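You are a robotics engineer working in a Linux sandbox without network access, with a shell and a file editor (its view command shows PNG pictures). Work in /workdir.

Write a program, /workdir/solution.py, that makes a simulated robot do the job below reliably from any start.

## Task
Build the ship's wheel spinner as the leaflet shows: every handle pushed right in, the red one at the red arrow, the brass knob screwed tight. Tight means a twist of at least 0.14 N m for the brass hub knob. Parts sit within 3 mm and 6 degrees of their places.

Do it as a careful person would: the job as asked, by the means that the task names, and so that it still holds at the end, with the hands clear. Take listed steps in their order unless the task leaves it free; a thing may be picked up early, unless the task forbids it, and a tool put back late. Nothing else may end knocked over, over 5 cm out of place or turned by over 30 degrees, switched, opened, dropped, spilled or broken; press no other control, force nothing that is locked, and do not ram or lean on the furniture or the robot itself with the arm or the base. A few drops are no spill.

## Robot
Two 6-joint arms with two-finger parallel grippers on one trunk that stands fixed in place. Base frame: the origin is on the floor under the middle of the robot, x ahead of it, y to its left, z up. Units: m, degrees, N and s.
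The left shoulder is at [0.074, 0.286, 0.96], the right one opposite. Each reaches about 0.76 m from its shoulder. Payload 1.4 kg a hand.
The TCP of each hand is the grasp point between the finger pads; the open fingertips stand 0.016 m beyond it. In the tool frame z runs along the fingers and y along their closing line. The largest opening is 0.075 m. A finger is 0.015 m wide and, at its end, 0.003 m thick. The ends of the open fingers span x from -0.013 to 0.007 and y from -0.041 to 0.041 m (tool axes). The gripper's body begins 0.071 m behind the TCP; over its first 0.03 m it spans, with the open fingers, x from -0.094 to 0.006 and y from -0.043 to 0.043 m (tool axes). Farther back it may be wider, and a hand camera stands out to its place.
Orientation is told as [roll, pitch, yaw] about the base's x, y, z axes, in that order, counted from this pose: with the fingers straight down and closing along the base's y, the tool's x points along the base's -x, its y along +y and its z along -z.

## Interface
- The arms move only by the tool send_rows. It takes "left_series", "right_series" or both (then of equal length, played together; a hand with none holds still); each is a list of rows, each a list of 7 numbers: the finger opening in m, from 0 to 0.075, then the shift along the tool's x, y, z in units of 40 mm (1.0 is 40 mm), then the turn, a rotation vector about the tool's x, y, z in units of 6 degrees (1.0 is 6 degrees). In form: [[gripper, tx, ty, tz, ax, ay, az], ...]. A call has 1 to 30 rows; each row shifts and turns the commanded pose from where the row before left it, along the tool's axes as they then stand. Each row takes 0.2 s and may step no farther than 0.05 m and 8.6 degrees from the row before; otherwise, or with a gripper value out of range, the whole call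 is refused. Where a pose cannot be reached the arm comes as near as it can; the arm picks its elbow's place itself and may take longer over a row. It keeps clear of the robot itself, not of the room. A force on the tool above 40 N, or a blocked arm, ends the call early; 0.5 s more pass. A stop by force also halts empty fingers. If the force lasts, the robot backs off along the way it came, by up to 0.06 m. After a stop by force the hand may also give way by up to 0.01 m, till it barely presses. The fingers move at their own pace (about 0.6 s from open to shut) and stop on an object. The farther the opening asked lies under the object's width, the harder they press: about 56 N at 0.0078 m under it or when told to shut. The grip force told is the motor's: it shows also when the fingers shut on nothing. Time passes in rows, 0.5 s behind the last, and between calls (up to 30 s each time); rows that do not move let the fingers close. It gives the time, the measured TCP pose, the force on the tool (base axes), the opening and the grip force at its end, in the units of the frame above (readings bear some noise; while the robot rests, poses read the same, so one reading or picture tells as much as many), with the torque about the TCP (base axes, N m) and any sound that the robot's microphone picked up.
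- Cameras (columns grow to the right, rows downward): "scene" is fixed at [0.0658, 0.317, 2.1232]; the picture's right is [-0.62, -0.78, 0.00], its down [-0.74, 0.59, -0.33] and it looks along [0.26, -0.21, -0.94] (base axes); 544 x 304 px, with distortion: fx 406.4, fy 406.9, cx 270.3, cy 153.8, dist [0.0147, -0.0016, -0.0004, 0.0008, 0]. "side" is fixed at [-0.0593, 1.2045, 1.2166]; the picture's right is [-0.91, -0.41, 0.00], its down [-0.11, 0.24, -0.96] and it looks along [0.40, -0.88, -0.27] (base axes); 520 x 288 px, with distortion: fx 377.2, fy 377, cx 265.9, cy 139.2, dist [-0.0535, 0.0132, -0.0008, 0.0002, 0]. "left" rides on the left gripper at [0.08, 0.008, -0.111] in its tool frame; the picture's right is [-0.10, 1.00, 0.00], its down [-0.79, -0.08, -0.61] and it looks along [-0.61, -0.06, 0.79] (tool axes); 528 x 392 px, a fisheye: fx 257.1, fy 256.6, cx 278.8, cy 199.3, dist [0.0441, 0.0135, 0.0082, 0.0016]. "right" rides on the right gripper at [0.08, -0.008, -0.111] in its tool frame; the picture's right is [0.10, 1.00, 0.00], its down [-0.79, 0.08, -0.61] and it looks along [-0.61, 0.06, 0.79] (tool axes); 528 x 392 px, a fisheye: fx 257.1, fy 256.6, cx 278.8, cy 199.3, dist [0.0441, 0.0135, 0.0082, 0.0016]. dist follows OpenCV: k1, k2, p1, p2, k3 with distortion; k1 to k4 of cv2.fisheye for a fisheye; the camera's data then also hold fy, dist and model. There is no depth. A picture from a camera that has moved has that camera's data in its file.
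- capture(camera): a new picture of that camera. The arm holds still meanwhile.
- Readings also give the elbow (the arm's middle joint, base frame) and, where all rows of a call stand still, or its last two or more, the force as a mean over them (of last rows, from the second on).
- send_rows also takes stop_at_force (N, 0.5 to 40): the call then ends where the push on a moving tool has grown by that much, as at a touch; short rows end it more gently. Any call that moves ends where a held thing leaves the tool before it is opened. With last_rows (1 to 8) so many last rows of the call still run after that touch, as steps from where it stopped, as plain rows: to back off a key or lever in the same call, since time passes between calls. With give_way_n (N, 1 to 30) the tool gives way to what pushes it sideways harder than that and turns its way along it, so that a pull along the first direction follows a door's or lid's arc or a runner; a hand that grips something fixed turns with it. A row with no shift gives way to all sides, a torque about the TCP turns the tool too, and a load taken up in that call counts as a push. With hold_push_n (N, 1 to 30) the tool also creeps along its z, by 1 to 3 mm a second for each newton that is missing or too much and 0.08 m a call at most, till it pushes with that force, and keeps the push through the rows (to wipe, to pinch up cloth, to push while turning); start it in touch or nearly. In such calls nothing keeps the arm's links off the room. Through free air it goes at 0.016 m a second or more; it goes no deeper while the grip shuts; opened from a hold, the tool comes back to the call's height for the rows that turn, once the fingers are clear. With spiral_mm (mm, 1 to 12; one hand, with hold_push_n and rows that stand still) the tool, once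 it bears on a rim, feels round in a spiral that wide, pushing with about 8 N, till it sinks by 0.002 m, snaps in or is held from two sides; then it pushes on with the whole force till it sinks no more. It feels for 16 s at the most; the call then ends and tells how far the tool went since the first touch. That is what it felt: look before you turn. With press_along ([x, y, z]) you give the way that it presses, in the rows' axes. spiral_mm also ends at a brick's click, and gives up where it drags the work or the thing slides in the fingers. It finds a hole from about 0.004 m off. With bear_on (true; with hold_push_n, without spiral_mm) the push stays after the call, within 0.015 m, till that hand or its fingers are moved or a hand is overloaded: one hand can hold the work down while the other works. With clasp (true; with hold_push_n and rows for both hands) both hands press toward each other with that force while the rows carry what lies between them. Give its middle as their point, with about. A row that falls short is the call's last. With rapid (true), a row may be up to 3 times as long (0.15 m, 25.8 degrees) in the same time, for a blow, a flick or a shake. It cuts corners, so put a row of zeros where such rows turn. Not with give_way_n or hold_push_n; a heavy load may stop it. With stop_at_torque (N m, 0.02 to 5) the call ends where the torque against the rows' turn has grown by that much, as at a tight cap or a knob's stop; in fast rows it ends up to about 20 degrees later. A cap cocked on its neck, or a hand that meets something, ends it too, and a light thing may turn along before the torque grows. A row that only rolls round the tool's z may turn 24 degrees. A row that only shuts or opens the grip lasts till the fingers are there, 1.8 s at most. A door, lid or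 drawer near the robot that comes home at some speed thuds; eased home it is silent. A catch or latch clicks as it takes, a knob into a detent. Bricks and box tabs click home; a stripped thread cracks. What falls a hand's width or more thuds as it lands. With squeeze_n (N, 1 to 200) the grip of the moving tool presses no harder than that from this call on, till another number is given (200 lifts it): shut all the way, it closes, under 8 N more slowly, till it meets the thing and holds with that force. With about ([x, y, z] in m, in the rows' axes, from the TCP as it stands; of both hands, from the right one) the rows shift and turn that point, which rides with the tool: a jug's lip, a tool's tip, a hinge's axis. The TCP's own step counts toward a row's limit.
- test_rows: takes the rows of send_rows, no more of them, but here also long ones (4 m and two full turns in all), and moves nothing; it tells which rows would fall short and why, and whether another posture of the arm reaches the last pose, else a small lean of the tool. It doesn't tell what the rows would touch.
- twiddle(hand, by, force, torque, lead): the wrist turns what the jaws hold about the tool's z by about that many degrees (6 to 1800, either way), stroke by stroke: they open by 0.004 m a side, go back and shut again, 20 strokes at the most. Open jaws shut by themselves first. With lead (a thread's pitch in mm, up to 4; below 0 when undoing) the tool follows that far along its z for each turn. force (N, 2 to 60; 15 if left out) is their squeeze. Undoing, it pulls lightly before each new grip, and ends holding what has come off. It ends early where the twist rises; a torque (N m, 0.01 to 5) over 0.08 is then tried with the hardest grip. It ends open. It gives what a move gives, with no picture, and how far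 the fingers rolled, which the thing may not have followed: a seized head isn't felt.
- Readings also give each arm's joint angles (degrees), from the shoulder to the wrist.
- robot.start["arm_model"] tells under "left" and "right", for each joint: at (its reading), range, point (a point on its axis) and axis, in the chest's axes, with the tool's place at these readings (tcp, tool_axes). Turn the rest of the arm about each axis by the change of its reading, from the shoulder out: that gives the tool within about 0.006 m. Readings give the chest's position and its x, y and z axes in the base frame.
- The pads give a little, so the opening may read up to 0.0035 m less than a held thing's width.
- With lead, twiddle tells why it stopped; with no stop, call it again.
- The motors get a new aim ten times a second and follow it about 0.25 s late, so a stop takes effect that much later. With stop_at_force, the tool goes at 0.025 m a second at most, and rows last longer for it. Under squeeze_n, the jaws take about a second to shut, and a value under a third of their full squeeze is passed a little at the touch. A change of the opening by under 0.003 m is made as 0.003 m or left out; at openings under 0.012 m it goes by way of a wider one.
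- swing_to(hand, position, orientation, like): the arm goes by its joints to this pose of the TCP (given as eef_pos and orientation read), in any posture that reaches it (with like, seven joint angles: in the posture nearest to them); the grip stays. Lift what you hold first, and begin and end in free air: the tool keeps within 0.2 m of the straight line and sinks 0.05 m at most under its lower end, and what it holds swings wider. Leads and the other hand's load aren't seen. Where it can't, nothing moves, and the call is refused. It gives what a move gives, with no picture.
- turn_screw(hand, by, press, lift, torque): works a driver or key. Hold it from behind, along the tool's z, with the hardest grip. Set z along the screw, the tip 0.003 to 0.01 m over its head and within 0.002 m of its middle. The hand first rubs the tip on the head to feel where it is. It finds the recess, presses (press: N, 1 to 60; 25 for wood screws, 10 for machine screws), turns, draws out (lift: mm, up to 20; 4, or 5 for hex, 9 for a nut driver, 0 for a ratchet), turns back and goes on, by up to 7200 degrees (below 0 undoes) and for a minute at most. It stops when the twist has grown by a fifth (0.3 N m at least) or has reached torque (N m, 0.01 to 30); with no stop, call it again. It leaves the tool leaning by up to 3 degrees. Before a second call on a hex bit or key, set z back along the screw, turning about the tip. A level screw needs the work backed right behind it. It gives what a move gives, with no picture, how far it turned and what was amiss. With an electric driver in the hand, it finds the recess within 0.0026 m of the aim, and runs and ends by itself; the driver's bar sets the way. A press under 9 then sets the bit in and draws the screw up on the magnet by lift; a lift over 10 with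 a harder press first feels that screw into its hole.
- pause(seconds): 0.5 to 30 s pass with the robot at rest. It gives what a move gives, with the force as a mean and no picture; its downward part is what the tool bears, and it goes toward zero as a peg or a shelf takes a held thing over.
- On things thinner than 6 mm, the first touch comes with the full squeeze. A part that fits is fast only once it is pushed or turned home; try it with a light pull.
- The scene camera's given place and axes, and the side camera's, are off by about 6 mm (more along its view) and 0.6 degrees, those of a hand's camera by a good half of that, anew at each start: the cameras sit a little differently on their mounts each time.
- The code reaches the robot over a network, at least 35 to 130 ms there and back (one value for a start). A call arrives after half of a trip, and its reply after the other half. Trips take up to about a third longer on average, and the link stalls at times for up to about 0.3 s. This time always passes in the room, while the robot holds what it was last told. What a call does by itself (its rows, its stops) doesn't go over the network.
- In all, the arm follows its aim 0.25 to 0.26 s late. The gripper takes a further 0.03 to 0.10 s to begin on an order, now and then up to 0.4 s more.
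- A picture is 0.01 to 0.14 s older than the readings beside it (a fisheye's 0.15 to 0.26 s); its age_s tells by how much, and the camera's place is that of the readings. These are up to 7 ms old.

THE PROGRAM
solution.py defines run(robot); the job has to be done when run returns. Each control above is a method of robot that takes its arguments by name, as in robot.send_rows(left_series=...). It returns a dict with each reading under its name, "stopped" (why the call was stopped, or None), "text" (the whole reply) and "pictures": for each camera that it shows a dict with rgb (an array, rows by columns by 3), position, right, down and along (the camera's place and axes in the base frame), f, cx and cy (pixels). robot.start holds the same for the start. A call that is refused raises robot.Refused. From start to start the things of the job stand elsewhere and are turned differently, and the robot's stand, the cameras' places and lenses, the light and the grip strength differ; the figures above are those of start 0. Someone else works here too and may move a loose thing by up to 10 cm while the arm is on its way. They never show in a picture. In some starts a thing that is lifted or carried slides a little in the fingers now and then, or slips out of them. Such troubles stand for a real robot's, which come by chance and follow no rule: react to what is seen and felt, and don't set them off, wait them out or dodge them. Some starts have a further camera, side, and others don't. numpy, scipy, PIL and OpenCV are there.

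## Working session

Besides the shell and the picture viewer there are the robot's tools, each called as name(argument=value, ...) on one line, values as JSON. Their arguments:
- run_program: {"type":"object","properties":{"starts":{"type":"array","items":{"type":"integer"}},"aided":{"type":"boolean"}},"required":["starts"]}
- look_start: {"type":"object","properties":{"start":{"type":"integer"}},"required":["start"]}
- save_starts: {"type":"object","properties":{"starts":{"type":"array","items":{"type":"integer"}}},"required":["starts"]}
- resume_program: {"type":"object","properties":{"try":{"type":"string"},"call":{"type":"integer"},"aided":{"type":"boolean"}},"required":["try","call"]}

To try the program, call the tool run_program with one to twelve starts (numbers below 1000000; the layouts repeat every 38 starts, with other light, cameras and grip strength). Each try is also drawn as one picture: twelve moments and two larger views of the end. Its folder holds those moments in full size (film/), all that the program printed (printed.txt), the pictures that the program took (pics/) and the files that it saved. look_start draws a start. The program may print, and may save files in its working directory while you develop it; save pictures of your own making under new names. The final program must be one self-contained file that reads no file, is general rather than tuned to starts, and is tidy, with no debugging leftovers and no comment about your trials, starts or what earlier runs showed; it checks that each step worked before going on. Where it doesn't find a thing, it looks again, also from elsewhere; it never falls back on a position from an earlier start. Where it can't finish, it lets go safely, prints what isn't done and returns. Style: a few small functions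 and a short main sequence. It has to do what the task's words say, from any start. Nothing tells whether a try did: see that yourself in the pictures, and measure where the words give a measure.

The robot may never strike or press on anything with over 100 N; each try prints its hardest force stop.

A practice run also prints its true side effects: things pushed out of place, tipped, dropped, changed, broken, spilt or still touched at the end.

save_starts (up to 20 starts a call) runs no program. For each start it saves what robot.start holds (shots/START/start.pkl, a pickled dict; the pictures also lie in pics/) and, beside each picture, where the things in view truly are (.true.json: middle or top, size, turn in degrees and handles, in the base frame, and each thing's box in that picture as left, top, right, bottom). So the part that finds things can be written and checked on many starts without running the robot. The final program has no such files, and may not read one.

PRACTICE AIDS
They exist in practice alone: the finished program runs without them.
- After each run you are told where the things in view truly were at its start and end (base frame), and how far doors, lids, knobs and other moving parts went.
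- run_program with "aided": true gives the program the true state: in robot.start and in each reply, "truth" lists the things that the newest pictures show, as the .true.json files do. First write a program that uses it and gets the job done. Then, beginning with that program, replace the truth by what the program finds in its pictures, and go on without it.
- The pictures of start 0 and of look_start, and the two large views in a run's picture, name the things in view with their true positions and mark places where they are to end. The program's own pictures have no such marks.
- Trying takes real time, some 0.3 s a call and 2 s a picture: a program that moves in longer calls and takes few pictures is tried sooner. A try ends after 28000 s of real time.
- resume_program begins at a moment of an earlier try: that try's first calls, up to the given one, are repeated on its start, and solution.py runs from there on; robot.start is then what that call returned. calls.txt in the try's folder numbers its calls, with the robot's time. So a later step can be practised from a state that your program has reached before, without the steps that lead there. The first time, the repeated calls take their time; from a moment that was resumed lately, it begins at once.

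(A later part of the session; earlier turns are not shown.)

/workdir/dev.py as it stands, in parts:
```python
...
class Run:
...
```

```bash
cd /workdir; cat src/e_search.py src/f_hand.py
```

```text
# ---------------------------------------------------------------- searching

def match(image, seen, template, weight):
    """Normalised correlation of a template with the seen part of an image, lower where little is seen."""
    def over(a, b):
        return cv2.filter2D(np.float64(a), -1, np.float64(b), borderType=cv2.BORDER_CONSTANT)

    count = np.maximum(over(seen, weight), 1e-6)
    mean_i, mean_t = over(seen * image, weight) / count, over(seen, weight * template) / count
    spread_i = over(seen * image ** 2, weight) / count - mean_i ** 2
    spread_t = over(seen, weight * template ** 2) / count - mean_t ** 2
    both = over(seen * image, weight * template) / count - mean_i * mean_t
    return both / np.sqrt((np.abs(spread_i) + 0.004) * (np.abs(spread_t) + 1e-3)) * np.sqrt(count / weight.sum())


def search(view, near, reach, pattern, count=1):
    """The best places for a pattern within `reach` of a pose, in that pose's plane: (score, pose) pairs."""
    measure, draw, size, step, yaws = pattern
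    rgb, seen = view.plan(near, reach + size, step)
    image = measure(rgb)
    line = np.arange(-round(size / step), round(size / step) + 1) * step
    grid = np.stack([*np.meshgrid(line, line), np.zeros((len(line),) * 2)], -1)
    scores = np.array([match(image, seen, *draw(*np.moveaxis(apply(turn(Z, -yaw), grid), -1, 0)[:2])) for yaw in yaws])
    rows, columns = (np.indices(image.shape) - len(image) // 2) * step
    best = np.where(np.hypot(rows, columns) <= reach, scores.max(0), -1)
    found = []
    for _ in range(count):
        at = np.unravel_index(np.argmax(best), best.shape)
        found.append((best[at], near @ shift(columns[at], rows[at]) @ turn(Z, yaws[np.argmax(scores[:, at[0], at[1]])])))
        best[np.hypot(rows - rows[at], columns - columns[at]) < size * 0.6] = -1
    return found


def draw_base(x, y):
    r, field = np.hypot(x, y), (np.degrees(np.arctan2(y, x)) // 45 % 4).astype(int)
    return np.where(r < 0.109, np.array([0.5, 1, 0.1, 1])[field], 0.05), (r > 0.035) & (r < 0.13)


def draw_board(x, y):
    beyond = np.maximum(abs(x) - 0.12, abs(y) - 0.135)
    return 1.0 * (beyond < 0), abs(beyond) < 0.03


def draw_wheel(x, y):
    r = np.hypot(x, y)
    aside = r * abs(np.sin(np.radians(wrap(np.degrees(np.arctan2(y, x)), 60))))
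    return np.where((r > RIM_IN) & (r < RIM_OUT), 0.8, 1.0 * ((r < 0.024) | (aside < 0.005) & (r < RIM_OUT))), r < 0.105


def draw_handle(x, y):
    radius = np.interp(x, [-0.033, -0.024, -0.007, 0.0085, 0.012, 0.017], [0.005, 0.009, 0.0083, 0.0055, 0.0075, 0.0075],
                       left=0, right=0)
    return 1.0 * (abs(y) < radius), (abs(y) < 0.016) & (abs(x + 0.007) < 0.033)


def draw_knob(x, y):
    return 1.0 * (np.hypot(x, y) < 0.018), np.hypot(x, y) < 0.032


def brown_part(rgb):
    return np.clip((ratio(rgb, 0, 1) - 0.25) / 0.4, 0, 1)


def brass_part(rgb):
    return np.clip((ratio(rgb, 1, 2) - 0.6) / 0.6, 0, 1)


BASE_PATTERN = lambda rgb: rgb[..., 0] / 200, draw_base, 0.13, 0.004, range(0, 180, 10)
BOARD_PATTERN = lambda rgb: np.clip(ratio(rgb, 0, 2) + 0.8, 0, 1), draw_board, 0.2, 0.006, range(-30, 31, 6)
WHEEL_PATTERN = brown_part, draw_wheel, 0.105, 0.003, range(0, 60, 6)
HANDLE_PATTERN = brown_part, draw_handle, 0.044, 0.002, range(0, 360, 15)
KNOB_PATTERN = brass_part, draw_knob, 0.032, 0.002, [0]
LOOSE = [0.015, 0.015, 0.015, 5, 5, 8]


def find_base(view, near, reach):
    score, T = search(view, near, reach, BASE_PATTERN)[0]
    return fit(view, T, base_model, LOOSE, (12, 8, 4, 2, 2))


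def find_board(view, near, reach):
    score, T = search(view, near, reach, BOARD_PATTERN)[0]
    return fit(view, T, board_model, LOOSE, (16, 10, 5, 2, 2))


def find_wheel(view, near, reach):
    score, T = search(view, near, reach, WHEEL_PATTERN)[0]
    T, _ = fit(view, T, wheel_outline_model, [0.015, 0.015, 0.015, 3, 3, 0.1], (12, 6, 3))
    return fit(view, T, wheel_model, LOOSE, (5, 4, 3, 2, 2))


def arrow_marks(view, T):
    """How red the rim is over each spoke."""
    spots = np.array([apply(turn(Z, a), box((0.072, -0.002, 0), (0.078, 0.002, 0))) for a in range(0, 360, 60)])
    return np.mean(view.sample(ratio(view.rgb, 0, 1) * view.clear, view.project(apply(T, spots))), axis=1)


def find_knob(view, near, reach):
    fits = [fit(view, T, knob_model, [0.01, 0.01, 0.0002, 0.1, 0.1, 0.1], (8, 4, 2, 2))
            for score, T in search(view, near @ shift(z=0.012), reach, KNOB_PATTERN, 2) for T in [T @ shift(z=-0.012)]]
    return max(fits, key=lambda found: found[1])


# ---------------------------------------------------------------- the hands

class Failed(Exception):
    """A step did not work out."""


def held_pose(position, heading, lean):
    """A tool pose whose fingers lean away from the camera, toward `heading`, and close level."""
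    return shift(*position) @ turn(Z, heading) @ turn(Y, -lean) @ DOWN


class Hand:
    """One arm with its camera. Its poses are the readings, corrected by what it last saw at rest."""

    def __init__(self, robot, name):
        self.robot, self.name = robot, name
        self.root = np.array(robot.start["chest position"]) + np.array(robot.start["arm_model"][name]["point"][0]) * [1, 1, 0]
        self.tilt, self.offset, self.opening = np.eye(3), np.zeros(3), OPEN
        self.note(robot.start)
        self.told_mount = inv(self.read) @ View(robot.start["pictures"][name]).pose
        self.mounts = []
        self.find_mount(robot.start["pictures"][name])

    def note(self, reply):
        self.read = tool_pose(reply[f"{self.name}_eef_pos"], reply[f"{self.name}_orientation"])
        self.width = reply[f"{self.name}_gripper_width"]
        self.force = np.array(reply[f"{self.name}_wrist_force"])
        self.torque = np.array(reply[f"{self.name}_torque"])
        self.stopped = reply["stopped"]

    @property
    def pose(self):
        return pose(self.read[:3, 3] + self.offset, self.tilt @ self.read[:3, :3])

    def as_read(self, T):
        return pose(T[:3, 3] - self.offset, self.tilt.T @ T[:3, :3])

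    def bearing(self, T):
        return azimuth(T[:3, 3] - self.root)

    def ease(self, T):
        """How many degrees the joints keep from their limits, and the elbow from straight, at a tool pose."""
        T = self.as_read(T)
        wrist = apply(T, (-0.0435, 0, -0.167)) - self.root
        arm = turn(Z, -azimuth(wrist))
        wrist, (x, _, z) = apply(arm, wrist), (arm @ T)[:3, :3].T
        lean = np.arctan2(z[0], -z[2])
        out, up = wrist[0] - 0.02 - 0.074 * np.sin(lean), wrist[2] + 0.074 * np.cos(lean)
        bend = (out ** 2 + up ** 2 - 0.264 ** 2 - 0.252 ** 2) / (2 * 0.264 * 0.252)
        if bend >= 1:
            return -20 - 100 * (bend - 1)
        bend = np.arccos(bend)
        forearm = np.arctan2(up, out) - np.arctan2(0.264 * np.sin(bend), 0.252 + 0.264 * np.cos(bend))
        pitch = np.degrees(forearm - lean) + 76.2
        roll = np.degrees(np.arccos(np.clip(-x @ (np.cos(lean), 0, np.sin(lean)), -1, 1)))
        return min(np.degrees(bend) - 20, 88 - abs(pitch), 88 - np.degrees(np.arcsin(abs(z[1]))), 118 - roll)

    def play(self, path, **options):
        """Runs through tool poses, one row each."""
        poses = [self.read] + [self.as_read(T) for T in path]
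        steps = [inv(a) @ b for a, b in zip(poses, poses[1:])]
        rows = [[float(v) for v in (self.opening, *step[:3, 3] / 0.04, *np.degrees(rotvec(step)) / 6)] for step in steps]
        for first in range(0, len(rows), 30):
            self.note(self.robot.send_rows(**{f"{self.name}_series": rows[first:first + 30]}, **options))
            if self.stopped:
                break

    def line(self, target, step=0.02):
        start = self.pose
        way, spin = target[:3, 3] - start[:3, 3], rotvec(inv(start) @ target)
        count = int(max(np.linalg.norm(way) / step, np.degrees(np.linalg.norm(spin)) / 7)) + 1
        return [shift(*way * f) @ start @ nudge(np.r_[0, 0, 0, spin * f]) for f in np.arange(1, count + 1) / count]

    def miss(self, target):
        step = inv(self.pose) @ target
        return max(np.linalg.norm(step[:3, 3]), 0.05 * np.linalg.norm(rotvec(step)))

    def move(self, target, within=0.004, step=0.02):
        for _ in range(5):
            self.play(self.line(target, step))
            if self.stopped or self.miss(target) < within:
                break

    def swing(self, target):
        T = self.as_read(target)
        self.note(self.robot.swing_to(hand=self.name, position=T[:3, 3].tolist(), orientation=orientation_of(T).tolist()))

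    def grip(self, opening, **options):
        self.opening = opening
        self.play([self.pose] * 3, **options)

    def find_mount(self, picture):
        """Places the camera on the hand by where it sees the open fingers."""
        view = View(picture)
        view.pose = self.told_mount
        for step in ((0, 0, 0), (3, 0, -4), (-3, 0, 4), (0, 3, 0), (0, -3, 0)):
            T, share = fit(view, shift(*np.array(step) / 1000), fingers_model, [0.005] * 3 + [0.3] * 3, (10, 6, 3, 2))
            self.mounts.append((share, inv(T) @ self.told_mount))
        self.mount = max(self.mounts, key=lambda found: found[0])[1]

    def look(self):
        self.note(self.robot.pause(seconds=0.5))
        picture = self.robot.capture(camera=self.name)["pictures"][self.name]
        if self.width > OPEN - 0.0005 and len(self.mounts) < 20:
            self.find_mount(picture)
        view = View(picture)
        view.pose = self.pose @ self.mount
        view.clear = 1 - silhouette(view, self.pose, gripper_shapes(self.width), 3)
        rows, columns = np.indices(view.clear.shape)
        view.clear[np.hypot(columns - view.middle[0], rows - view.middle[1]) > 300] = 0
        view.clear = cv2.erode(view.clear, np.ones((3, 3)), borderValue=0)
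        return view

    def level(self, view, T, height):
        """Corrects the hand and its view by a thing seen at T that truly lies level at `height`."""
        before, tcp = self.pose, self.pose[:3, 3]
        upright = nudge(np.r_[0, 0, 0, np.cross(T[:3, 2], Z)])
        self.tilt = upright[:3, :3] @ self.tilt
        self.offset[2] += height - (tcp + apply(upright, T[:3, 3] - tcp))[2]
        view.pose = self.pose @ inv(before) @ view.pose
        T = self.pose @ inv(before) @ T
        return shift(*T[:3, 3]) @ turn(Z, azimuth(T[:3, 0]))
```

```bash
cd /workdir; cat exp/knob.py; cat dev.py sh.py calls.py
```

```text
def up(T, h): return shift(z=h) @ T

def locate(hand, find, near, reach, height, view=None):
    view = view or hand.look()
    T, share = find(view, shift(*near[:2, 3], height), reach)
    say(find.__name__, round(share, 2), desc(T))
    if share < 0.5: raise Failed(find.__name__)
    return hand.level(view, T, height)

def rim_grip(wheel, angle, side, lean):
    return wheel @ held_pose(0.0755 * radial(angle) - 0.001 * Z - 0.007 * radial(angle + 90 * side), angle + 90 * side, lean)

def mount_wheel(L):
    L.move(held_pose((.35, .17, .98), -15, 10))
    base = locate(L, find_base, shift(.46, .11), .22, DISC_TOP)
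    L.move(held_pose((.33, .41, .98), 15, 10))
    wheel = locate(L, find_wheel, shift(.43, .43), .25, .791)
    goal = shift(*base[:2, 3], DISC_TOP + WHEEL_TOP)
    options = []
    for lean in (10, 15, 20, 25, 30):
        for side in (1, -1):
            e1, a = max((min(L.ease(up(rim_grip(wheel, a, side, lean), h)) for h in (0, .08)) - .1 * abs(wrap(azimuth(wheel[:3,0]) + a + 90 * side - L.bearing(wheel))), a) for a in range(30, 360, 60))
            e2, b = max((min(L.ease(up(rim_grip(goal, b, side, lean), h)) for h in (0, .06)) - .1 * abs(wrap(b + 90 * side - L.bearing(goal))), b) for b in range(0, 360, 10))
            options.append((min(e1, e2, 12) - .1 * lean, a, b, side, lean, e1, e2))
    _, a, b, side, lean, e1, e2 = max(options)
    say('grip', a, b, side, lean, e1, e2)
    L.opening = .045
    L.move(up(rim_grip(wheel, a, side, lean), .08))
    def again(wheel):
        view = L.look()
        new = locate(L, find_wheel, wheel, .12, .791, view)
        return new @ turn(Z, 60 * round((azimuth(wheel[:3, 0]) - azimuth(new[:3, 0])) / 60))
    wheel = again(wheel)
    L.move(up(rim_grip(wheel, a, side, lean), .03), .002)
    view = L.look()
    T, q = fit(view, wheel, wheel_model, LOOSE, (16,12,8,5,3,2,2)); say('near', q, desc(T)); wheel = L.level(view, T, .791)
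    L.move(rim_grip(wheel, a, side, lean), .001, .008)
    say('miss', L.miss(rim_grip(wheel, a, side, lean)))
    view = L.look()
    T, q = fit(view, wheel, wheel_model, LOOSE, (16,12,8,5,3,2,2)); say('down', q, desc(T), desc(inv(L.pose) @ T))
    L.grip(0)
    say('width', L.width)
    view = L.look()
    T, q = fit(view, wheel, wheel_model, LOOSE, (16,12,8,5,3,2,2)); say('gripped', q, desc(T), desc(inv(L.pose) @ T))
    held = inv(L.pose) @ T
    L.move(up(L.pose, .03), step=.008)
    view = L.look()
    T, q = fit(view, L.pose @ held, wheel_model, LOOSE, (16,12,8,5,3,2,2)); held = inv(L.pose) @ T; say('lifted', q, desc(T), desc(held), L.force)
    L.move(up(L.pose, .05))
    goal = goal @ turn(Z, b - a)
    for h in (.06, .042, .029):
        L.move(up(goal, h) @ inv(held), .0008)
        view = L.look()
        T, q = fit(view, L.pose @ held, wheel_model, LOOSE, (16,12,8,5,3,2,2)); held = inv(L.pose) @ T; say('held', q, desc(T), desc(held))
        view.clear *= 1 - silhouette(view, T, wheel_shapes(), 2)
        if h == .06: base = locate(L, find_base, base, .12, DISC_TOP, view)
        else:
            T, q = fit(view, base, base_model, LOOSE, (8, 4, 2, 2)); say('base', q, desc(T)); base = L.level(view, T, DISC_TOP)
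        say('wheel on base', desc(inv(base) @ L.pose @ held), L.force)
        goal[:2, 3] = base[:2, 3]
    L.play(L.line(goal @ inv(held), .003))
    L.grip(.045)
    L.move(up(L.pose, .05))
    view = L.look()
    T, q = fit(view, goal, wheel_model, LOOSE, (16,12,8,5,3,2,2))
    view.clear *= 1 - silhouette(view, T, wheel_shapes(), 2)
    B, qb = fit(view, base, base_model, LOOSE, (8, 4, 2, 2))
    say('end', q, qb, desc(inv(B) @ T))
    return B



def knob_grip(knob, heading, lean):
    return held_pose(knob[:3, 3] + 0.0115 * Z, heading, lean) @ shift(z=-0.010)

FLAT = [.01, .01, .0001, .1, .1, .1]
def see_knob(hand, near, view=None, slack=FLAT):
    view = view or hand.look()
    T, q = fit(view, near, knob_model, slack, (10, 6, 3, 2, 2))
    say('knob', round(q, 2), desc(T), 'in hand', desc(inv(hand.pose) @ T))
    return shift(*T[:3, 3]) @ turn(Z, azimuth(near[:3, 0]))

def pick_knob(hand, knob, heading, lean):
    hand.opening = .05
    for h in (.07, .03):
        hand.move(up(knob_grip(knob, heading, lean), h), .002)
        view = hand.look()
        T, q = find_board(view, hand.board, .1); say('board', q, desc(T))
        if q > .6: hand.board = hand.level(view, T, BOARD_TOP)
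        K, q = find_knob(view, knob, .1); say('find knob', q, desc(K)); knob = shift(*K[:2, 3], knob[2, 3])
    hand.move(knob_grip(knob, heading, lean), .001, .008)
    knob = see_knob(hand, knob)
    hand.grip(0); say('width', hand.width)
    knob = see_knob(hand, knob)
    held = inv(hand.pose) @ knob
    hand.move(up(hand.pose, .05))
    see_knob(hand, hand.pose @ held)
    return held

def see_spinner(hand, view, hide=()):
    clear = view.clear
    for T, shapes in hide: view.clear = view.clear * (1 - silhouette(view, T, shapes, 3))
    W, qw = find_wheel(view, shift(*hand.base[:2, 3], DISC_TOP + WHEEL_TOP), .05)
    view.clear = view.clear * (1 - silhouette(view, W, wheel_shapes(), 2))
    B, q = fit(view, W @ shift(z=-WHEEL_TOP) @ turn(Z, azimuth(hand.base[:3, 0]) - azimuth(W[:3, 0])), base_model, LOOSE, (10, 6, 3, 2, 2))
    say(hand.name, 'spinner', round(qw, 2), round(q, 2), desc(B), 'wheel', desc(inv(B) @ W))
    hand.base = hand.level(view, B, DISC_TOP)
    view.clear = clear


def stereo(L, R, k):
    a = L.look(); see_spinner(L, a, [(k, [KNOB])])
    b = R.look()
    M = R.base @ inv(L.base)
    see_spinner(R, b, [(M @ k, [KNOB]), (M @ L.pose, gripper_shapes(L.width))])
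    b.pose = L.base @ inv(R.base) @ b.pose
    b.clear *= 1 - silhouette(b, L.pose, gripper_shapes(L.width), 1)
    k = L.pose @ L.held if L.opening == 0 else k
    k1, q1 = fit(a, k, knob_model, [.003, .003, .0001, .1, .1, .1], (6, 3, 2, 2))
    k2, q2 = fit([a, b], k1, knob_model, [.003, .003, .003, .1, .1, .1], (6, 3, 2, 2))
    f = lambda T: (np.r_[(T[:3, 3] - L.base[:3, 3]) @ np.column_stack([radial(-24), radial(66), Z])] * 1e3).round(1)
    say('prior', f(k), 'mono', round(q1, 2), f(k1), 'stereo', round(q2, 2), f(k2), 'tcp', f(L.pose), L.force)
    return shift(*k1[:3, 3])

def run(robot):
    L, R = Hand(robot, 'left'), Hand(robot, 'right')
    R.move(held_pose((.33, -.20, .98), 15, 10))
    view = R.look()
    board = R.board = L.board = locate(R, find_board, shift(.46, -.2), .2, BOARD_TOP, view)
    knob, q = find_knob(view, board @ shift(.1, .03), .12); say('knob', q, desc(knob)); knob[2, 3] = BOARD_TOP
    base = L.base = R.base = mount_wheel(L)
    L.move(held_pose((.35, .25, .95), -15, 10))
    heading = R.bearing(knob)
    lean = next(p for p in (10, 15, 20, 25, 30, 35, 40) if min(R.ease(up(knob_grip(knob, heading, p), h)) for h in (0, .07)) > 8)
    held = pick_knob(R, knob, heading, lean)
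    spot = shift(*apply(board, (-.115, .175, -.009)))
    T = knob_grip(spot, R.bearing(spot), lean)
    R.move(up(T, .06)); R.move(up(T, .02))
    R.play(R.line(up(R.pose, -.03), .003), stop_at_force=4); say('down', desc(R.pose), R.force)
    R.grip(.05)
    R.move(up(R.pose, .05))
    R.move(held_pose((.33, -.25, .98), 15, 10))
    lean = 20
    held = L.held = pick_knob(L, spot, L.bearing(spot), lean)
    L.move(up(L.pose, .06))
    head = L.bearing(base)
    L.move(knob_grip(shift(*L.base[:2, 3], DISC_TOP + WHEEL_TOP + .045), head + 30, lean))
    R.opening = .075
    R.move(held_pose(base[:3, 3] - .15 * radial(R.bearing(base)) + .09 * Z, R.bearing(base), 35))
    say('right at', desc(R.pose))
    for h in (.04, .02):
        goal = shift(*L.base[:2, 3], DISC_TOP + WHEEL_TOP + h)
        T = knob_grip(goal, head + 30, lean)
        L.move(shift(*(goal[:3, 3] - (T @ held)[:3, 3])) @ T, .001)
        k = stereo(L, R, L.pose @ held)
    down = lambda: (L.pose[:3, :3].T @ -Z).tolist()
    L.play(L.line(shift(*(L.base[:2, 3] - k[:2, 3]), -.006) @ L.pose, .003))
    k = stereo(L, R, L.pose @ held)
    L.play([L.pose] * 10, hold_push_n=8, press_along=down(), spiral_mm=4); say(robot.last['text'][-600:])
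    k = stereo(L, R, L.pose @ held)
    c = L.base[:3, 3]
    def spin(T, a): return shift(*c) @ turn(Z, a) @ shift(*-c) @ T
    for i in range(6):
        L.play([spin(L.pose, -a) for a in np.arange(7.5, 61, 7.5)], stop_at_torque=.2, hold_push_n=6, press_along=down())
        say('stroke', desc(L.pose), L.force, L.torque)
        k = stereo(L, R, L.pose @ held)
        L.grip(.045)
        L.move(knob_grip(k, head + 30, lean), .002)
        k = stereo(L, R, k)
        c = k[:3, 3]
        L.grip(0)
        L.held = held = inv(L.pose) @ k
    L.grip(.045)
    L.move(up(L.pose, .05))
    L.look()
import pickle, glob, json, sys
for f in sorted(glob.glob('/workdir/src/[a-y]_*.py')): exec(open(f).read())
np.set_printoptions(precision=4,suppress=True,linewidth=160)
def loadpic(path):
    d=json.load(open(path[:-4]+'.json')); d['rgb']=cv2.imread(path)[...,::-1].copy(); return d
def draw(view,pts_list,s=3,crop=None,colors=None,flip=False):
    im=cv2.resize(view.rgb[...,::-1].astype(np.uint8),None,fx=s,fy=s,interpolation=cv2.INTER_CUBIC)
    for i,uv in enumerate(pts_list):
        c=(colors or [(0,255,0),(255,0,255),(0,255,255),(255,255,0)])[i%4]
        for u in uv:
            if np.all(np.abs(u)<5000): cv2.circle(im,(int(round((u[0]+.5)*s-.5)),int(round((u[1]+.5)*s-.5))),1 if s>=3 else 0,c,-1)
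    if crop is not None:
        x0,y0,x1,y1=[int(v)*s for v in crop]
        im=cv2.copyMakeBorder(im,200*s,200*s,200*s,200*s,0)[y0+200*s:y1+200*s,x0+200*s:x1+200*s]
    return im[::-1,::-1] if flip else im
def grid(ims,cols,path='v/a.png'):
    ims=list(ims)
    h=max(i.shape[0] for i in ims); w=max(i.shape[1] for i in ims)
    ims=[cv2.copyMakeBorder(np.ascontiguousarray(i),0,h-i.shape[0],0,w-i.shape[1],0) for i in ims]
    while len(ims)%cols: ims.append(np.zeros_like(ims[0]))
    cv2.imwrite(path,np.vstack([np.hstack(ims[i:i+cols]) for i in range(0,len(ims),cols)]))
def rect(v,T,xr,yr,ppm=12,gridmm=5):
    xs=np.arange(xr[0],xr[1],1/ppm)/1000; ys=np.arange(yr[1],yr[0],-1/ppm)/1000
    x,y=np.meshgrid(xs,ys); px=v.project(apply(T,np.stack([x,y,0*x],-1))).astype(np.float32)
    im=np.clip(cv2.remap(v.rgb,px,None,cv2.INTER_CUBIC)[...,::-1],0,255).astype(np.uint8).copy()
    if gridmm:
      ov=im.copy()
      for g in range(-300,300,gridmm):
        u=int(round((g-xr[0])*ppm)); w=int(round((yr[1]-g)*ppm))
        cv2.line(ov,(u,0),(u,9999),(0,255,0),1); cv2.line(ov,(0,w),(9999,w),(0,255,0),1)
      im=cv2.addWeighted(im,.75,ov,.25,0)
      for g in range(-300,300,gridmm*2):
        u=int(round((g-xr[0])*ppm)); w=int(round((yr[1]-g)*ppm))
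        cv2.putText(im,str(g),(u,12),0,.4,(0,255,255),1); cv2.putText(im,str(g),(0,w),0,.4,(0,255,255),1)
    return im
def facing(v,T):
    c=apply(inv(T),v.pose[:3,3]); return T@turn(Z,azimuth(c)+90)@turn(X,90)
def overlay(v,T,model,s=3,crop=None,flip=False):
    p,e,n,g=seek_edges(v,T,model(v,T),2)
    uv=v.project(apply(T,p)); m=g&(abs(np.sum((uv-e)*n,1))<.8)
    return draw(v,[uv[m],uv[~m]],s,crop,flip=flip)
def nominal(h):
    s=1 if h=='left' else -1
    R=np.column_stack([[-.0975*s,.9952,0],[-.786,-.0775*s,-.6134],[-.6105,-.0595*s,.7898]])
    return pose((.0805,.008*s,-.1107),Rotation.from_matrix(R).as_matrix())
def calib(pic,h):
    v=View(pic); v.pose=nominal(h)
    R=[fit(v,shift(*d),fingers_model,[.005]*3+[.3]*3,(10,6,3,2)) for d in [(0,0,0),(.003,0,-.004),(-.003,0,.004),(0,.003,0),(0,-.003,0)]]
    T,q=max(R,key=lambda r:r[1])
    return inv(T)@v.pose,q
def handview(pic,h,mount,w=.075):
    v=View(pic); tool=v.pose@inv(nominal(h)); v.pose=tool@mount
    v.clear=1-silhouette(v,tool,gripper_shapes(w),3)
    yy,xx=np.indices(v.clear.shape); v.clear[np.hypot(xx-v.middle[0],yy-v.middle[1])>300]=0
    v.clear[:3]=0;v.clear[-3:]=0;v.clear[:,:3]=0;v.clear[:,-3:]=0
    return v
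def desc(T): return f"{T[:3,3]*1e3} tilt {np.degrees(np.cross(Z,T[:3,2]))[:2].round(1)} yaw {azimuth(T[:3,0]):.1f}"
import time
class Run:
    def __init__(s,d):
        s.d=d if d.startswith('runs') else glob.glob(f'runs/{d}')[0]
        s.log=pickle.load(open(s.d+'/log.pkl','rb'))
        pics=[p for p in sorted(glob.glob(s.d+'/pics/*.png'),key=lambda p:int(p.split('/')[-1].split('_')[0])) if not p.split('/')[-1].startswith('000') and ('left' in p or 'right' in p)]
        s.notes={n['tag'][0]:n for n in s.log['notes']}
        s.files=dict(zip(s.notes,pics[-len(s.notes):]))
    def view(s,n,mask=True):
        note=s.notes[n]; v=View(loadpic(s.files[n])); v.pose=note['pose'].copy(); v.tool=note['tool']; v.width=note['width']; v.tag=note['tag']
        if mask:
            v.clear=1-silhouette(v,note['tool'],gripper_shapes(note['width']),3)
            yy,xx=np.indices(v.clear.shape); v.clear[np.hypot(xx-v.middle[0],yy-v.middle[1])>300]=0
            v.clear=cv2.erode(v.clear,np.ones((3,3)),borderValue=0)
        return v
    def truth(s,name):
        for n in s.notes.values():
            for t in n['truth'] or []:
                if t['name']==name: return t
    def fits(s,n): return [f for f in s.log['fits'] if f['tag'][0]==n]
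    def show(s,n,scale=2,crop=None,last=True):
        v=s.view(n); pts=[[],[]]
        F=s.fits(n)
        if last: F=list({f['model']:f for f in F}.values())
        for f in F:
            if f['model'] not in globals(): continue
            v.pose=f['pose']; v.clear=cv2.imdecode(f['clear'],0).astype(np.float32)/255
            p,e,nn,g=seek_edges(v,f['T'],globals()[f['model']](v,f['T']),2)
            uv=v.project(apply(f['T'],p)); m=g&(abs(np.sum((uv-e)*nn,1))<.8)
            pts[0]+=list(uv[m]); pts[1]+=list(uv[~m])
        im=np.ascontiguousarray(draw(v,pts,scale,crop))
        cv2.putText(im,f"{n} "+' '.join(f"{f['model'][:-6]} {f['q']:.2f}" for f in F),(3,14),0,.5,(0,255,255),1)
        return im
exec(open('dev.py').read())
# sh.py run cols scale crop n...
r=Run(sys.argv[1]); crop=None if sys.argv[4]=='-' else list(map(int,sys.argv[4].split(',')))
ns=[int(n) for n in sys.argv[5:]] or list(r.notes)
sc=float(sys.argv[3]); ims=[r.show(n,2 if sc<=2 else int(sc),crop) for n in ns]
if sc<2: ims=[cv2.resize(i,None,fx=sc/2,fy=sc/2,interpolation=cv2.INTER_AREA) for i in ims]
grid(ims,int(sys.argv[2]))
import pickle,sys,glob,numpy as np
log=pickle.load(open(glob.glob(sys.argv[1])[0]+'/log.pkl','rb')); a,b=int(sys.argv[2]),int(sys.argv[3])
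for n,k,args,r in log['calls']:
    if not a<=n<=b or k=='capture': continue
    h='left' if 'left_series' in args or args.get('hand')=='left' else 'right' if 'right_series' in args or args.get('hand')=='right' else (sys.argv[4] if len(sys.argv)>4 else 'left')
    rows=np.array(args.get(h+'_series',[[0]*7]))
    extra=[l for l in r['text'].split('\n') if not l.startswith(('left_','right_','time_s','chest','truth'))]
    print(n,k[:5],h[0],len(rows),(rows[:,1:4].sum(0)*40).round(1),(rows[:,4:].sum(0)*6).round(0),{x:y for x,y in args.items() if 'series' not in x and x!='seconds'} or '','->',r.get(h+'_eef_pos'),r.get(h+'_orientation'),r.get(h+'_wrist_force'),r.get(h+'_torque'),r.get(h+'_gripper_width'),' '.join(extra)[:int(sys.argv[5]) if len(sys.argv)>5 else 200])
```

View /workdir/start0/pics/000_side.png

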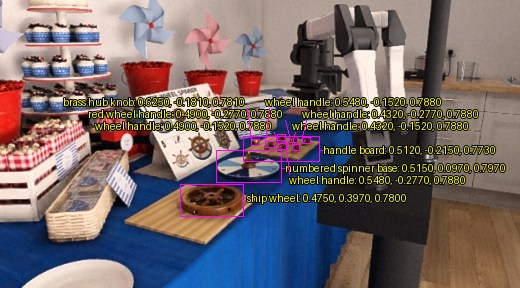

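```bash
cd /workdir; ls runs; ls runs/012_start0 runs/012_start0/pics | head -100; cat runs/012_start0/log.txt | cut -c1-260 | tail -50; cat runs/012_start0/printed.txt | tail -30
```

```text
003_start3
004_start0
005_start0
006_start0
007_start0
007_start10
007_start15
007_start22
007_start26
007_start3
007_start6
007_start8
008_start0
008_start6
009_start0
010_start0
011_start0
012_start0
013_start0
runs/012_start0:
calls.txt
film
film.png
log.pkl
log.txt
pics
printed.txt
solution.py

runs/012_start0/pics:
000_left.json
000_left.png
000_right.json
000_right.png
000_scene.json
000_scene.png
000_side.json
000_side.png
003_right.json
003_right.png
007_left.json
007_left.png
011_left.json
011_left.png
015_left.json
015_left.png
020_left.json
020_left.png
028_left.json
028_left.png
031_left.json
031_left.png
035_left.json
035_left.png
044_left.json
044_left.png
051_left.json
051_left.png
059_left.json
059_left.png
066_left.json
066_left.png
074_right.json
074_right.png
081_right.json
081_right.png
089_right.json
089_right.png
093_right.json
093_right.png
097_right.json
097_right.png
110_left.json
110_left.png
114_left.json
114_left.png
122_left.json
122_left.png
126_left.json
126_left.png
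129_left.json
129_left.png
141_left.json
141_left.png
144_right.json
144_right.png
150_left.json
150_left.png
153_right.json
153_right.png
156_left.json
156_left.png
158_right.json
158_right.png
162_left.json
162_left.png
164_right.json
164_right.png
167_left.json
167_left.png
170_right.json
170_right.png
174_left.json
174_left.png
176_right.json
176_right.png
181_left.json
181_left.png
183_right.json
183_right.png
190_left.json
190_left.png
192_right.json
192_right.png
197_left.json
197_left.png
199_right.json
199_right.png
204_left.json
right_elbow: [0.146, -0.225, 1.207]
left joints allow a turn about the tool's z of: [100.0, -90.0]
the left tool went since the first touch: [-0.0001, -0.0001, 0.0]
chest position: [-0.0003, -0.0001, 0.96]
chest axes: [[1.0, 0.0, 0.0002], [0.0, 1.0, 0.0], [-0.0002, 0.0, 1.0]]
#138 left spinner 0.29 0.97 [517.7  92.6 774.6] tilt [-0.2  0.3] yaw 168.0 wheel [ 7.1 -2.  49.3] tilt [1.7 0.7] yaw -166.0
#140 right spinner 0.18 0.14 [493.   62.1 786.2] tilt [3.  4.2] yaw 166.7 wheel [ 7.3  2.7 46.6] tilt [ 3.9 -2. ] yaw -123.9
#140 prior [ 2.1  0.7 59.8] mono 0.37 [ 1.1  0.9 59.7] stereo 0.43 [ 2.1  1.2 58.9] tcp [-2.2 -1.5 79.1] [-2.1  1.8 10.6]
#141 stroke [512.2  94.7 855.5] tilt [18.1 11.8] yaw 126.9 [-9.   2.2  8.2] [ 0.15 -0.04  0.11]
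#143 left spinner 0.76 1.0 [513.2  95.2 776.5] tilt [0.8 1. ] yaw 167.9 wheel [-0.3  0.2 45.9] tilt [0.1 0.1] yaw -168.4
#145 right spinner 0.23 0.16 [502.5  80.1 759. ] tilt [-9.5 -6.8] yaw 166.6 wheel [ 5.7 20.3 57.7] tilt [-1.5 -4.9] yaw -155.5
#145 prior [ 1.9 -3.2 59.7] mono 0.36 [ 1.5 -2.6 59.6] stereo 0.34 [ 3.6 -3.7 57.9] tcp [-2.3 -0.4 79. ] [-6.2  1.4  7.2]
#149 left spinner 0.72 0.95 [520.   90.  776.7] tilt [-0.6 -1.4] yaw 167.9 wheel [ 0.3 -0.3 46.2] tilt [-0.1  0.3] yaw -168.9
#151 right spinner 0.2 0.21 [543.2 121.2 742.6] tilt [-0.2 -2.6] yaw 172.1 wheel [12.3 27.2 63.9] tilt [-3.5 -0.6] yaw -131.8
#151 prior [-3.  -0.9 59.6] mono 0.07 [-5.4 -1.6 59.6] stereo 0.28 [-6.4 -4.5 59. ] tcp [-6.3 -2.  80.9] [-6.4  3.9 -0.5]
#153 stroke [508.5  96.9 849.9] tilt [13.5 10.9] yaw 125.8 [ 3.3 -1.5 12. ] [0.18 0.11 0.08]
#155 left spinner 0.79 0.97 [513.2  93.  774.7] tilt [0.3 1.2] yaw 168.0 wheel [ 0.1  0.1 45.9] tilt [-0.1  0.1] yaw -168.9
#157 right spinner 0.18 0.49 [536.2 120.7 779.3] tilt [-1.4  7.1] yaw 175.1 wheel [12.8  5.7 46.5] tilt [-2.  13.7] yaw -173.8
#157 prior [-6.1 -0.4 56.3] mono 0.11 [-6.9 -0.2 56.3] stereo 0.15 [-4.2 -1.3 53.6] tcp [-7.5  1.3 75. ] [ 2.  -0.1 11.4]
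#163 left spinner 0.74 0.9 [520.2  91.5 778.2] tilt [-0.3 -1.2] yaw 168.1 wheel [ 0.2 -0.4 46.4] tilt [0.1 0.2] yaw -169.0
#165 right spinner 0.16 0.1 [539.4  93.7 785.1] tilt [-3.8 -1.1] yaw -178.5 wheel [10.8  9.  49.1] tilt [-5.7  4.7] yaw -150.5
#165 prior [-10.8  -1.   56.3] mono 0.15 [-11.    1.4  56.3] stereo 0.21 [-9.9  2.9 55.5] tcp [-13.9  -2.9  75.2] [-0.4  0.5 -1.7]
#167 stroke [504.  101.8 846.9] tilt [13.7 11.3] yaw 126.3 [-6.   2.1  6.3] [ 0.03 -0.08  0.09]
#169 left spinner 0.76 0.98 [513.1  91.5 774.3] tilt [0.1 1.3] yaw 167.8 wheel [ 0.1  0.2 45.7] tilt [-0.3  0.1] yaw -168.9
#171 right spinner 0.16 0.08 [520.7  77.1 790.1] tilt [ 0.1 -5.2] yaw 179.7 wheel [-0.7 -6.4 42.5] tilt [-0.3  1.2] yaw -149.9
#171 prior [-9.3  5.4 52.4] mono 0.0 [-9.3  5.4 52.4] stereo 0.13 [-7.8  4.6 51.4] tcp [-14.1   5.2  72.4] [-5.7  3.3  6.6]
#176 left spinner 0.72 0.93 [520.6  91.3 777. ] tilt [ 0.1 -1.4] yaw 168.0 wheel [ 0.2 -0.5 46.4] tilt [0.2 0.1] yaw -169.1
#178 right spinner 0.19 0.11 [500.2  77.9 775.4] tilt [-6.1 -0.2] yaw 174.0 wheel [-3.3  4.3 46.4] tilt [-6.8 -3.6] yaw -142.4
#178 prior [-13.1   3.9  52.4] mono 0.1 [-14.    4.6  52.4] stereo 0.15 [-13.7   5.   51.4] tcp [-15.9   2.9  73.6] [-0.9  0.4  0.7]
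#180 stroke [501.7 105.7 838.8] tilt [14.   9.9] yaw 126.9 [-0.5  1.8  7.7] [0.12 0.02 0.09]
#182 left spinner 0.75 0.99 [514.3  94.5 774.8] tilt [0.1 1.3] yaw 168.1 wheel [-0.   0.2 45.7] tilt [-0.1  0.2] yaw -171.4
#184 right spinner 0.18 0.2 [531.9 128.8 770.2] tilt [ 5.2 -3.6] yaw 172.1 wheel [ 8.5 17.3 48.1] tilt [-4.8 -2.2] yaw -141.2
#184 prior [-12.1   7.5  42.6] mono 0.0 [-12.1   7.5  42.6] stereo 0.07 [-13.2   7.6  41.2] tcp [-17.6   4.7  63.5] [-2.4  1.4  7.1]
#191 left spinner 0.74 0.91 [523.5  97.4 776.9] tilt [ 0.2 -1.5] yaw 168.5 wheel [-0.4 -0.6 46.4] tilt [0.1 0.3] yaw -111.4
#193 right spinner 0.24 0.35 [520.6 128.9 770.1] tilt [ 4.  10.7] yaw 178.1 wheel [11.3 16.6 49. ] tilt [-3.4  9.9] yaw -142.8
#193 prior [-16.5   2.4  42.6] mono 0.11 [-16.3   3.6  42.6] stereo 0.13 [-16.8   4.5  43.7] tcp [-18.8  -1.1  63. ] [-4.8 -3.5  5.6]
#195 stroke [516.4 111.6 839.8] tilt [13.6 14.3] yaw 128.6 [-7.5  3.1  7.6] [-0.34  0.28  0.14]
#197 left spinner 0.77 0.94 [520.2 106.  775.8] tilt [-0.1  1.2] yaw 167.9 wheel [-0.3  0.1 46. ] tilt [-0.2  0. ] yaw -171.5
#199 right spinner 0.2 0.09 [521.9  81.1 793.6] tilt [-7.5 -4.9] yaw 177.8 wheel [ 3.5  4.  47.8] tilt [-5.2 -0.4] yaw -148.4
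#199 prior [-14.1   6.9  42.4] mono 0.16 [-14.9   5.6  42.3] stereo 0.19 [-16.5   6.6  44.4] tcp [-6.9  2.9 63.9] [-7.2  2.4  8.1]
#203 left spinner 0.73 0.91 [525.3 103.5 775.7] tilt [-0.5 -0.8] yaw 168.0 wheel [-0.   0.2 46.6] tilt [-0.3  0.4] yaw -111.2
#205 right spinner 0.16 0.1 [507.1  87.1 776.3] tilt [ 0.5 -1.2] yaw 173.1 wheel [-1.8 -1.8 47.9] tilt [-3.8 -1.8] yaw -141.6
#205 prior [-18.3   6.4  42.3] mono 0.09 [-17.1   7.6  42.3] stereo 0.14 [-17.7   6.7  44.6] tcp [-19.6   4.1  63.9] [-5.   5.3  7. ]
#207 stroke [502.4 112.6 840.3] tilt [16.7  9.7] yaw 125.6 [ 1.3 -2.4  9.8] [0.1  0.1  0.08]
#209 left spinner 0.8 0.95 [520.8 113.1 776.3] tilt [1.  1.3] yaw 168.6 wheel [ 0.1  0.1 46.2] tilt [-0.   0.8] yaw -165.8
#211 right spinner 0.14 0.09 [535.4 120.  768.8] tilt [ 6.1 -3.7] yaw 174.7 wheel [ 8.8  4.7 46.6] tilt [ 0.8 -1.4] yaw -126.5
#211 prior [-8.3 -4.  42.1] mono 0.25 [-7.6 -6.3 42.2] stereo 0.18 [-9.1 -6.2 43.4] tcp [-18.5  -7.4  63.4] [ 3.2 -2.8  8.9]
#219 left spinner 0.74 0.96 [537.2 131.1 777.6] tilt [-0.9 -1.9] yaw 172.7 wheel [-0.5 -0.1 46. ] tilt [ 0.1 -0. ] yaw -171.1
#221 right spinner 0.13 0.0 [467.2 108.1 787.3] tilt [0.7 9.2] yaw 174.4 wheel [ 0.  0. 46.] tilt [-0. -0.] yaw -134.8
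#221 prior [-11.3 -30.   42.2] mono 0.0 [-11.3 -30.   42.2] stereo 0.09 [-12.3 -28.4  42.3] tcp [-13.3 -32.4  61.5] [ 6.1 -2.4  0.5]
calls 228 cpu 49 robot time 293.4
```

```bash
cd /workdir; ls shots/0 shots/0/pics; cat shots/0/pics/*scene*.true.json | python3 -c "
import json,sys
d=json.load(sys.stdin)
for t in (d if isinstance(d,list) else d.get('things',d)): print(t)
"
```

```text
shots/0:
pics
start.pkl

shots/0/pics:
000_left.json
000_left.png
000_left.true.json
000_right.json
000_right.png
000_right.true.json
000_scene.json
000_scene.png
000_scene.true.json
000_side.json
000_side.png
000_side.true.json
{'name': 'numbered spinner base', 'centre': [0.515, 0.097, 0.797], 'size': [0.224, 0.224, 0.075], 'yaw': -84.0, 'tilt': 0, 'foot_top_z': [0.76, 0.835], 'box': [205, 120, 269, 181]}
{'name': 'ship wheel', 'centre': [0.475, 0.397, 0.78], 'size': [0.172, 0.172, 0.022], 'yaw': -86.0, 'tilt': 0, 'foot_top_z': [0.769, 0.791], 'box': [146, 184, 199, 237]}
{'name': 'wheel handle', 'centre': [0.432, -0.152, 0.788], 'size': [0.018, 0.018, 0.062], 'yaw': 172.0, 'tilt': 90, 'foot_top_z': [0.779, 0.797], 'box': [305, 118, 314, 127]}
{'name': 'wheel handle', 'centre': [0.432, -0.277, 0.788], 'size': [0.018, 0.018, 0.062], 'yaw': 172.0, 'tilt': 90, 'foot_top_z': [0.779, 0.797]}
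{'name': 'wheel handle', 'centre': [0.49, -0.152, 0.788], 'size': [0.018, 0.018, 0.062], 'yaw': 172.0, 'tilt': 90, 'foot_top_z': [0.779, 0.797]}
{'name': 'red wheel handle', 'centre': [0.49, -0.277, 0.788], 'size': [0.018, 0.018, 0.062], 'yaw': 172.0, 'tilt': 90, 'foot_top_z': [0.779, 0.797], 'box': [315, 88, 330, 99]}
{'name': 'wheel handle', 'centre': [0.548, -0.152, 0.788], 'size': [0.018, 0.018, 0.062], 'yaw': 172.0, 'tilt': 90, 'foot_top_z': [0.779, 0.797], 'box': [279, 95, 294, 107]}
{'name': 'wheel handle', 'centre': [0.548, -0.277, 0.788], 'size': [0.018, 0.018, 0.062], 'yaw': 172.0, 'tilt': 90, 'foot_top_z': [0.779, 0.797], 'box': [305, 77, 318, 88]}
{'name': 'brass hub knob', 'centre': [0.625, -0.181, 0.781], 'size': [0.032, 0.032, 0.025], 'yaw': -116.0, 'tilt': 0, 'foot_top_z': [0.769, 0.794], 'box': [274, 79, 283, 88]}
{'name': 'handle board', 'centre': [0.512, -0.215, 0.773], 'size': [0.27, 0.24, 0.027], 'yaw': -90.0, 'tilt': 0, 'foot_top_z': [0.76, 0.787], 'box': [257, 60, 343, 140]}
```

```bash
cd /workdir; cat > t9.py <<'E'
exec(open('dev.py').read())
r=Run(sys.argv[1])
for n,note in r.notes.items():
    if n<int(sys.argv[2]) or n>int(sys.argv[3]): continue
    print(n,note['tag'][1],[(t['name'][:9],t['centre'],t['yaw'],t['tilt'],t['foot_top_z']) for t in note['truth'] or [] if t['name'] in('brass hub knob','numbered spinner base','ship wheel')])
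E
python3 t9.py runs/012_start0 118 152; cat runs/012_start0/printed.txt | tail -30; python3 calls.py runs/012_start0 118 147 left 400
```

```text
120 left [('numbered ', [0.515, 0.097, 0.797], -84.0, 0, [0.76, 0.835]), ('ship whee', [0.513, 0.097, 0.829], -124.0, 14, [0.79, 0.869]), ('brass hub', [0.509, 0.101, 0.877], -39.0, 2, [0.864, 0.89])]
122 right [('numbered ', [0.515, 0.097, 0.797], -84.0, 0, [0.76, 0.835]), ('ship whee', [0.513, 0.097, 0.829], -124.0, 14, [0.79, 0.869]), ('brass hub', [0.509, 0.101, 0.877], -39.0, 2, [0.864, 0.89])]
128 left [('numbered ', [0.515, 0.097, 0.797], -84.0, 0, [0.76, 0.835]), ('ship whee', [0.515, 0.097, 0.811], -125.0, 0, [0.8, 0.822]), ('brass hub', [0.517, 0.097, 0.853], -39.0, 0, [0.841, 0.866])]
130 right [('numbered ', [0.515, 0.097, 0.797], -84.0, 0, [0.76, 0.835]), ('ship whee', [0.515, 0.097, 0.811], -125.0, 0, [0.8, 0.822]), ('brass hub', [0.517, 0.097, 0.853], -39.0, 0, [0.841, 0.866])]
133 left [('numbered ', [0.515, 0.097, 0.797], -84.0, 0, [0.76, 0.835]), ('ship whee', [0.515, 0.097, 0.811], -125.0, 0, [0.8, 0.822]), ('brass hub', [0.517, 0.097, 0.851], -39.0, 0, [0.838, 0.863])]
135 right [('numbered ', [0.515, 0.097, 0.797], -84.0, 0, [0.76, 0.835]), ('ship whee', [0.515, 0.097, 0.811], -125.0, 0, [0.8, 0.822]), ('brass hub', [0.517, 0.097, 0.85], -39.0, 0, [0.838, 0.863])]
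138 left [('numbered ', [0.515, 0.097, 0.797], -84.0, 0, [0.76, 0.835]), ('ship whee', [0.515, 0.097, 0.811], -125.0, 0, [0.8, 0.822]), ('brass hub', [0.518, 0.096, 0.848], -40.0, 2, [0.834, 0.861])]
140 right [('numbered ', [0.515, 0.097, 0.797], -84.0, 0, [0.76, 0.835]), ('ship whee', [0.515, 0.097, 0.811], -125.0, 0, [0.8, 0.822]), ('brass hub', [0.518, 0.096, 0.848], -40.0, 2, [0.834, 0.861])]
143 left [('numbered ', [0.515, 0.097, 0.797], -84.0, 0, [0.76, 0.835]), ('ship whee', [0.515, 0.097, 0.811], -125.0, 0, [0.8, 0.822]), ('brass hub', [0.515, 0.093, 0.848], -99.0, 3, [0.834, 0.862])]
145 right [('numbered ', [0.515, 0.097, 0.797], -84.0, 0, [0.76, 0.835]), ('ship whee', [0.515, 0.097, 0.811], -125.0, 0, [0.8, 0.822]), ('brass hub', [0.516, 0.093, 0.848], -99.0, 3, [0.834, 0.862])]
149 left [('numbered ', [0.515, 0.097, 0.797], -84.0, 0, [0.76, 0.835]), ('ship whee', [0.515, 0.097, 0.811], -125.0, 0, [0.8, 0.822]), ('brass hub', [0.504, 0.055, 0.792], 88.0, 95, [0.768, 0.816])]
151 right [('numbered ', [0.515, 0.097, 0.797], -84.0, 0, [0.76, 0.835]), ('ship whee', [0.515, 0.097, 0.811], -125.0, 0, [0.8, 0.822]), ('brass hub', [0.504, 0.055, 0.792], 88.0, 95, [0.768, 0.816])]
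calls 228 cpu 49 robot time 293.4
118 send_ l 1 [2.1 1.3 0.3] [-0.  0.  0.]  -> [0.5063, 0.0955, 0.8877] [-4.8, -19.2, 7.4] [-9.7, 4.2, -1.8] [-0.05, -0.07, 0.0] 0.0305 left joints allow a turn about the tool's z of: [150.0, -90.0]
119 pause l 1 [0 0 0] [0 0 0]  -> [0.5073, 0.0956, 0.8888] [-5.0, -19.3, 7.4] [-2.5, 1.3, -0.7] [0.0, -0.02, -0.04] 0.0305 
121 pause l 1 [0 0 0] [0 0 0]  -> [0.5073, 0.0956, 0.8888] [-5.0, -19.3, 7.4] [-2.0, 1.2, -0.8] [-0.01, -0.05, -0.02] 0.0305 
123 send_ l 2 [ 1.  -2.9 24.8] [-0. -2.  0.]  -> [0.5139, 0.0901, 0.8662] [-4.8, -20.9, 7.1] [-2.2, 2.1, 1.3] [-0.08, 0.07, -0.03] 0.0305 left joints allow a turn about the tool's z of: [110.0, -90.0]
124 send_ l 1 [-1.1  1.4  1.1] [-0. -0. -0.]  -> [0.5149, 0.0918, 0.864] [-4.6, -20.9, 7.3] [-6.6, 3.6, -1.3] [-0.06, -0.01, -0.03] 0.0305 left joints allow a turn about the tool's z of: [150.0, -90.0]
125 send_ l 1 [-0.8 -0.4 -1.3] [ 0. -0.  0.]  -> [0.5145, 0.0913, 0.8631] [-4.6, -21.0, 7.3] [0.7, -0.8, -3.2] [-0.07, -0.05, -0.05] 0.0305 left joints allow a turn about the tool's z of: [150.0, -90.0]
126 send_ l 1 [-1.5  0.  -2. ] [ 0. -0.  0.]  -> [0.5158, 0.092, 0.8659] [-4.8, -21.3, 7.4] [9.3, -4.2, -1.6] [-0.02, 0.07, -0.02] 0.0305 left joints allow a turn about the tool's z of: [150.0, -90.0]
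127 pause l 1 [0 0 0] [0 0 0]  -> [0.5157, 0.0921, 0.8656] [-4.8, -21.3, 7.4] [6.9, -3.5, -0.7] [-0.05, 0.0, -0.01] 0.0305 
129 pause l 1 [0 0 0] [0 0 0]  -> [0.5156, 0.0921, 0.8657] [-4.8, -21.3, 7.4] [5.1, -3.8, -1.3] [-0.06, 0.0, 0.03] 0.0305 
131 send_ l 3 [2.1 0.4 5.6] [-0.  0.  0.]  -> [0.5157, 0.0917, 0.8623] [-4.8, -21.3, 7.4] [2.8, -0.6, 1.0] [-0.02, 0.04, -0.01] 0.0305 left joints allow a turn about the tool's z of: [150.0, -90.0]
132 pause l 1 [0 0 0] [0 0 0]  -> [0.5156, 0.0918, 0.8623] [-4.8, -21.3, 7.4] [1.6, 0.1, 0.1] [-0.05, 0.03, -0.02] 0.0305 
134 pause l 1 [0 0 0] [0 0 0]  -> [0.5156, 0.0918, 0.8621] [-4.8, -21.3, 7.4] [0.9, 0.0, -0.3] [-0.02, 0.04, 0.01] 0.0305 
136 send_ l 10 [0. 0. 0.] [ 0. -0. -0.] {'hold_push_n': 8, 'press_along': [0.3414541965051945, 0.0003821046131267177, 0.939898337952066], 'spiral_mm': 4} -> [0.5156, 0.0923, 0.8577] [-5.6, -23.7, 7.3] [-1.9, 1.2, 10.0] [0.11, 0.11, -0.07] 0.0305 left joints allow a turn about the tool's z of: [100.0, -90.0] the left tool went since the first touch: [-0.0001, -0.0001, 0.0]
137 pause l 1 [0 0 0] [0 0 0]  -> [0.5156, 0.0923, 0.8578] [-5.6, -23.7, 7.3] [-2.1, 1.8, 10.6] [0.13, 0.14, -0.03] 0.0305 
139 pause l 1 [0 0 0] [0 0 0]  -> [0.5156, 0.0923, 0.8578] [-5.6, -23.7, 7.3] [-1.2, 1.6, 9.2] [0.12, 0.13, -0.04] 0.0305 
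141 send_ l 8 [ 0.   2.7 -0.2] [23.  1. 55.] {'stop_at_torque': 0.2, 'hold_push_n': 6, 'press_along': [0.38608250569765273, 0.009744766368842335, 0.9224127808755892]} -> [0.5122, 0.0947, 0.8582] [-3.1, -26.6, -52.4] [-9.0, 2.2, 8.2] [0.15, -0.04, 0.11] 0.0305 left joints allow a turn about the tool's z of: [90.0, -150.0]
142 pause l 1 [0 0 0] [0 0 0]  -> [0.5123, 0.0947, 0.8582] [-3.2, -26.5, -52.5] [-6.2, 1.4, 7.2] [0.14, 0.05, 0.1] 0.0305 
144 pause l 1 [0 0 0] [0 0 0]  -> [0.5124, 0.0947, 0.8583] [-3.2, -26.5, -52.5] [-6.5, 1.6, 7.4] [0.15, 0.06, 0.1] 0.0305 
146 send_ l 3 [0. 0. 0.] [ 0.  0. -0.]  -> [0.5103, 0.0962, 0.8532] [-3.5, -25.8, -52.6] [-5.6, 2.7, 0.0] [-0.03, -0.02, 0.07] 0.0455 left joints allow a turn about the tool's z of: [90.0, -150.0]
147 send_ l 9 [-5.6 -4.5 -4.3] [-23.   2. -55.]  -> [0.5113, 0.0916, 0.8605] [-3.8, -20.4, 6.3] [-8.1, 4.6, 0.1] [-0.1, -0.02, -0.07] 0.0455 left joints allow a turn about the tool's z of: [100.0, -90.0]
```

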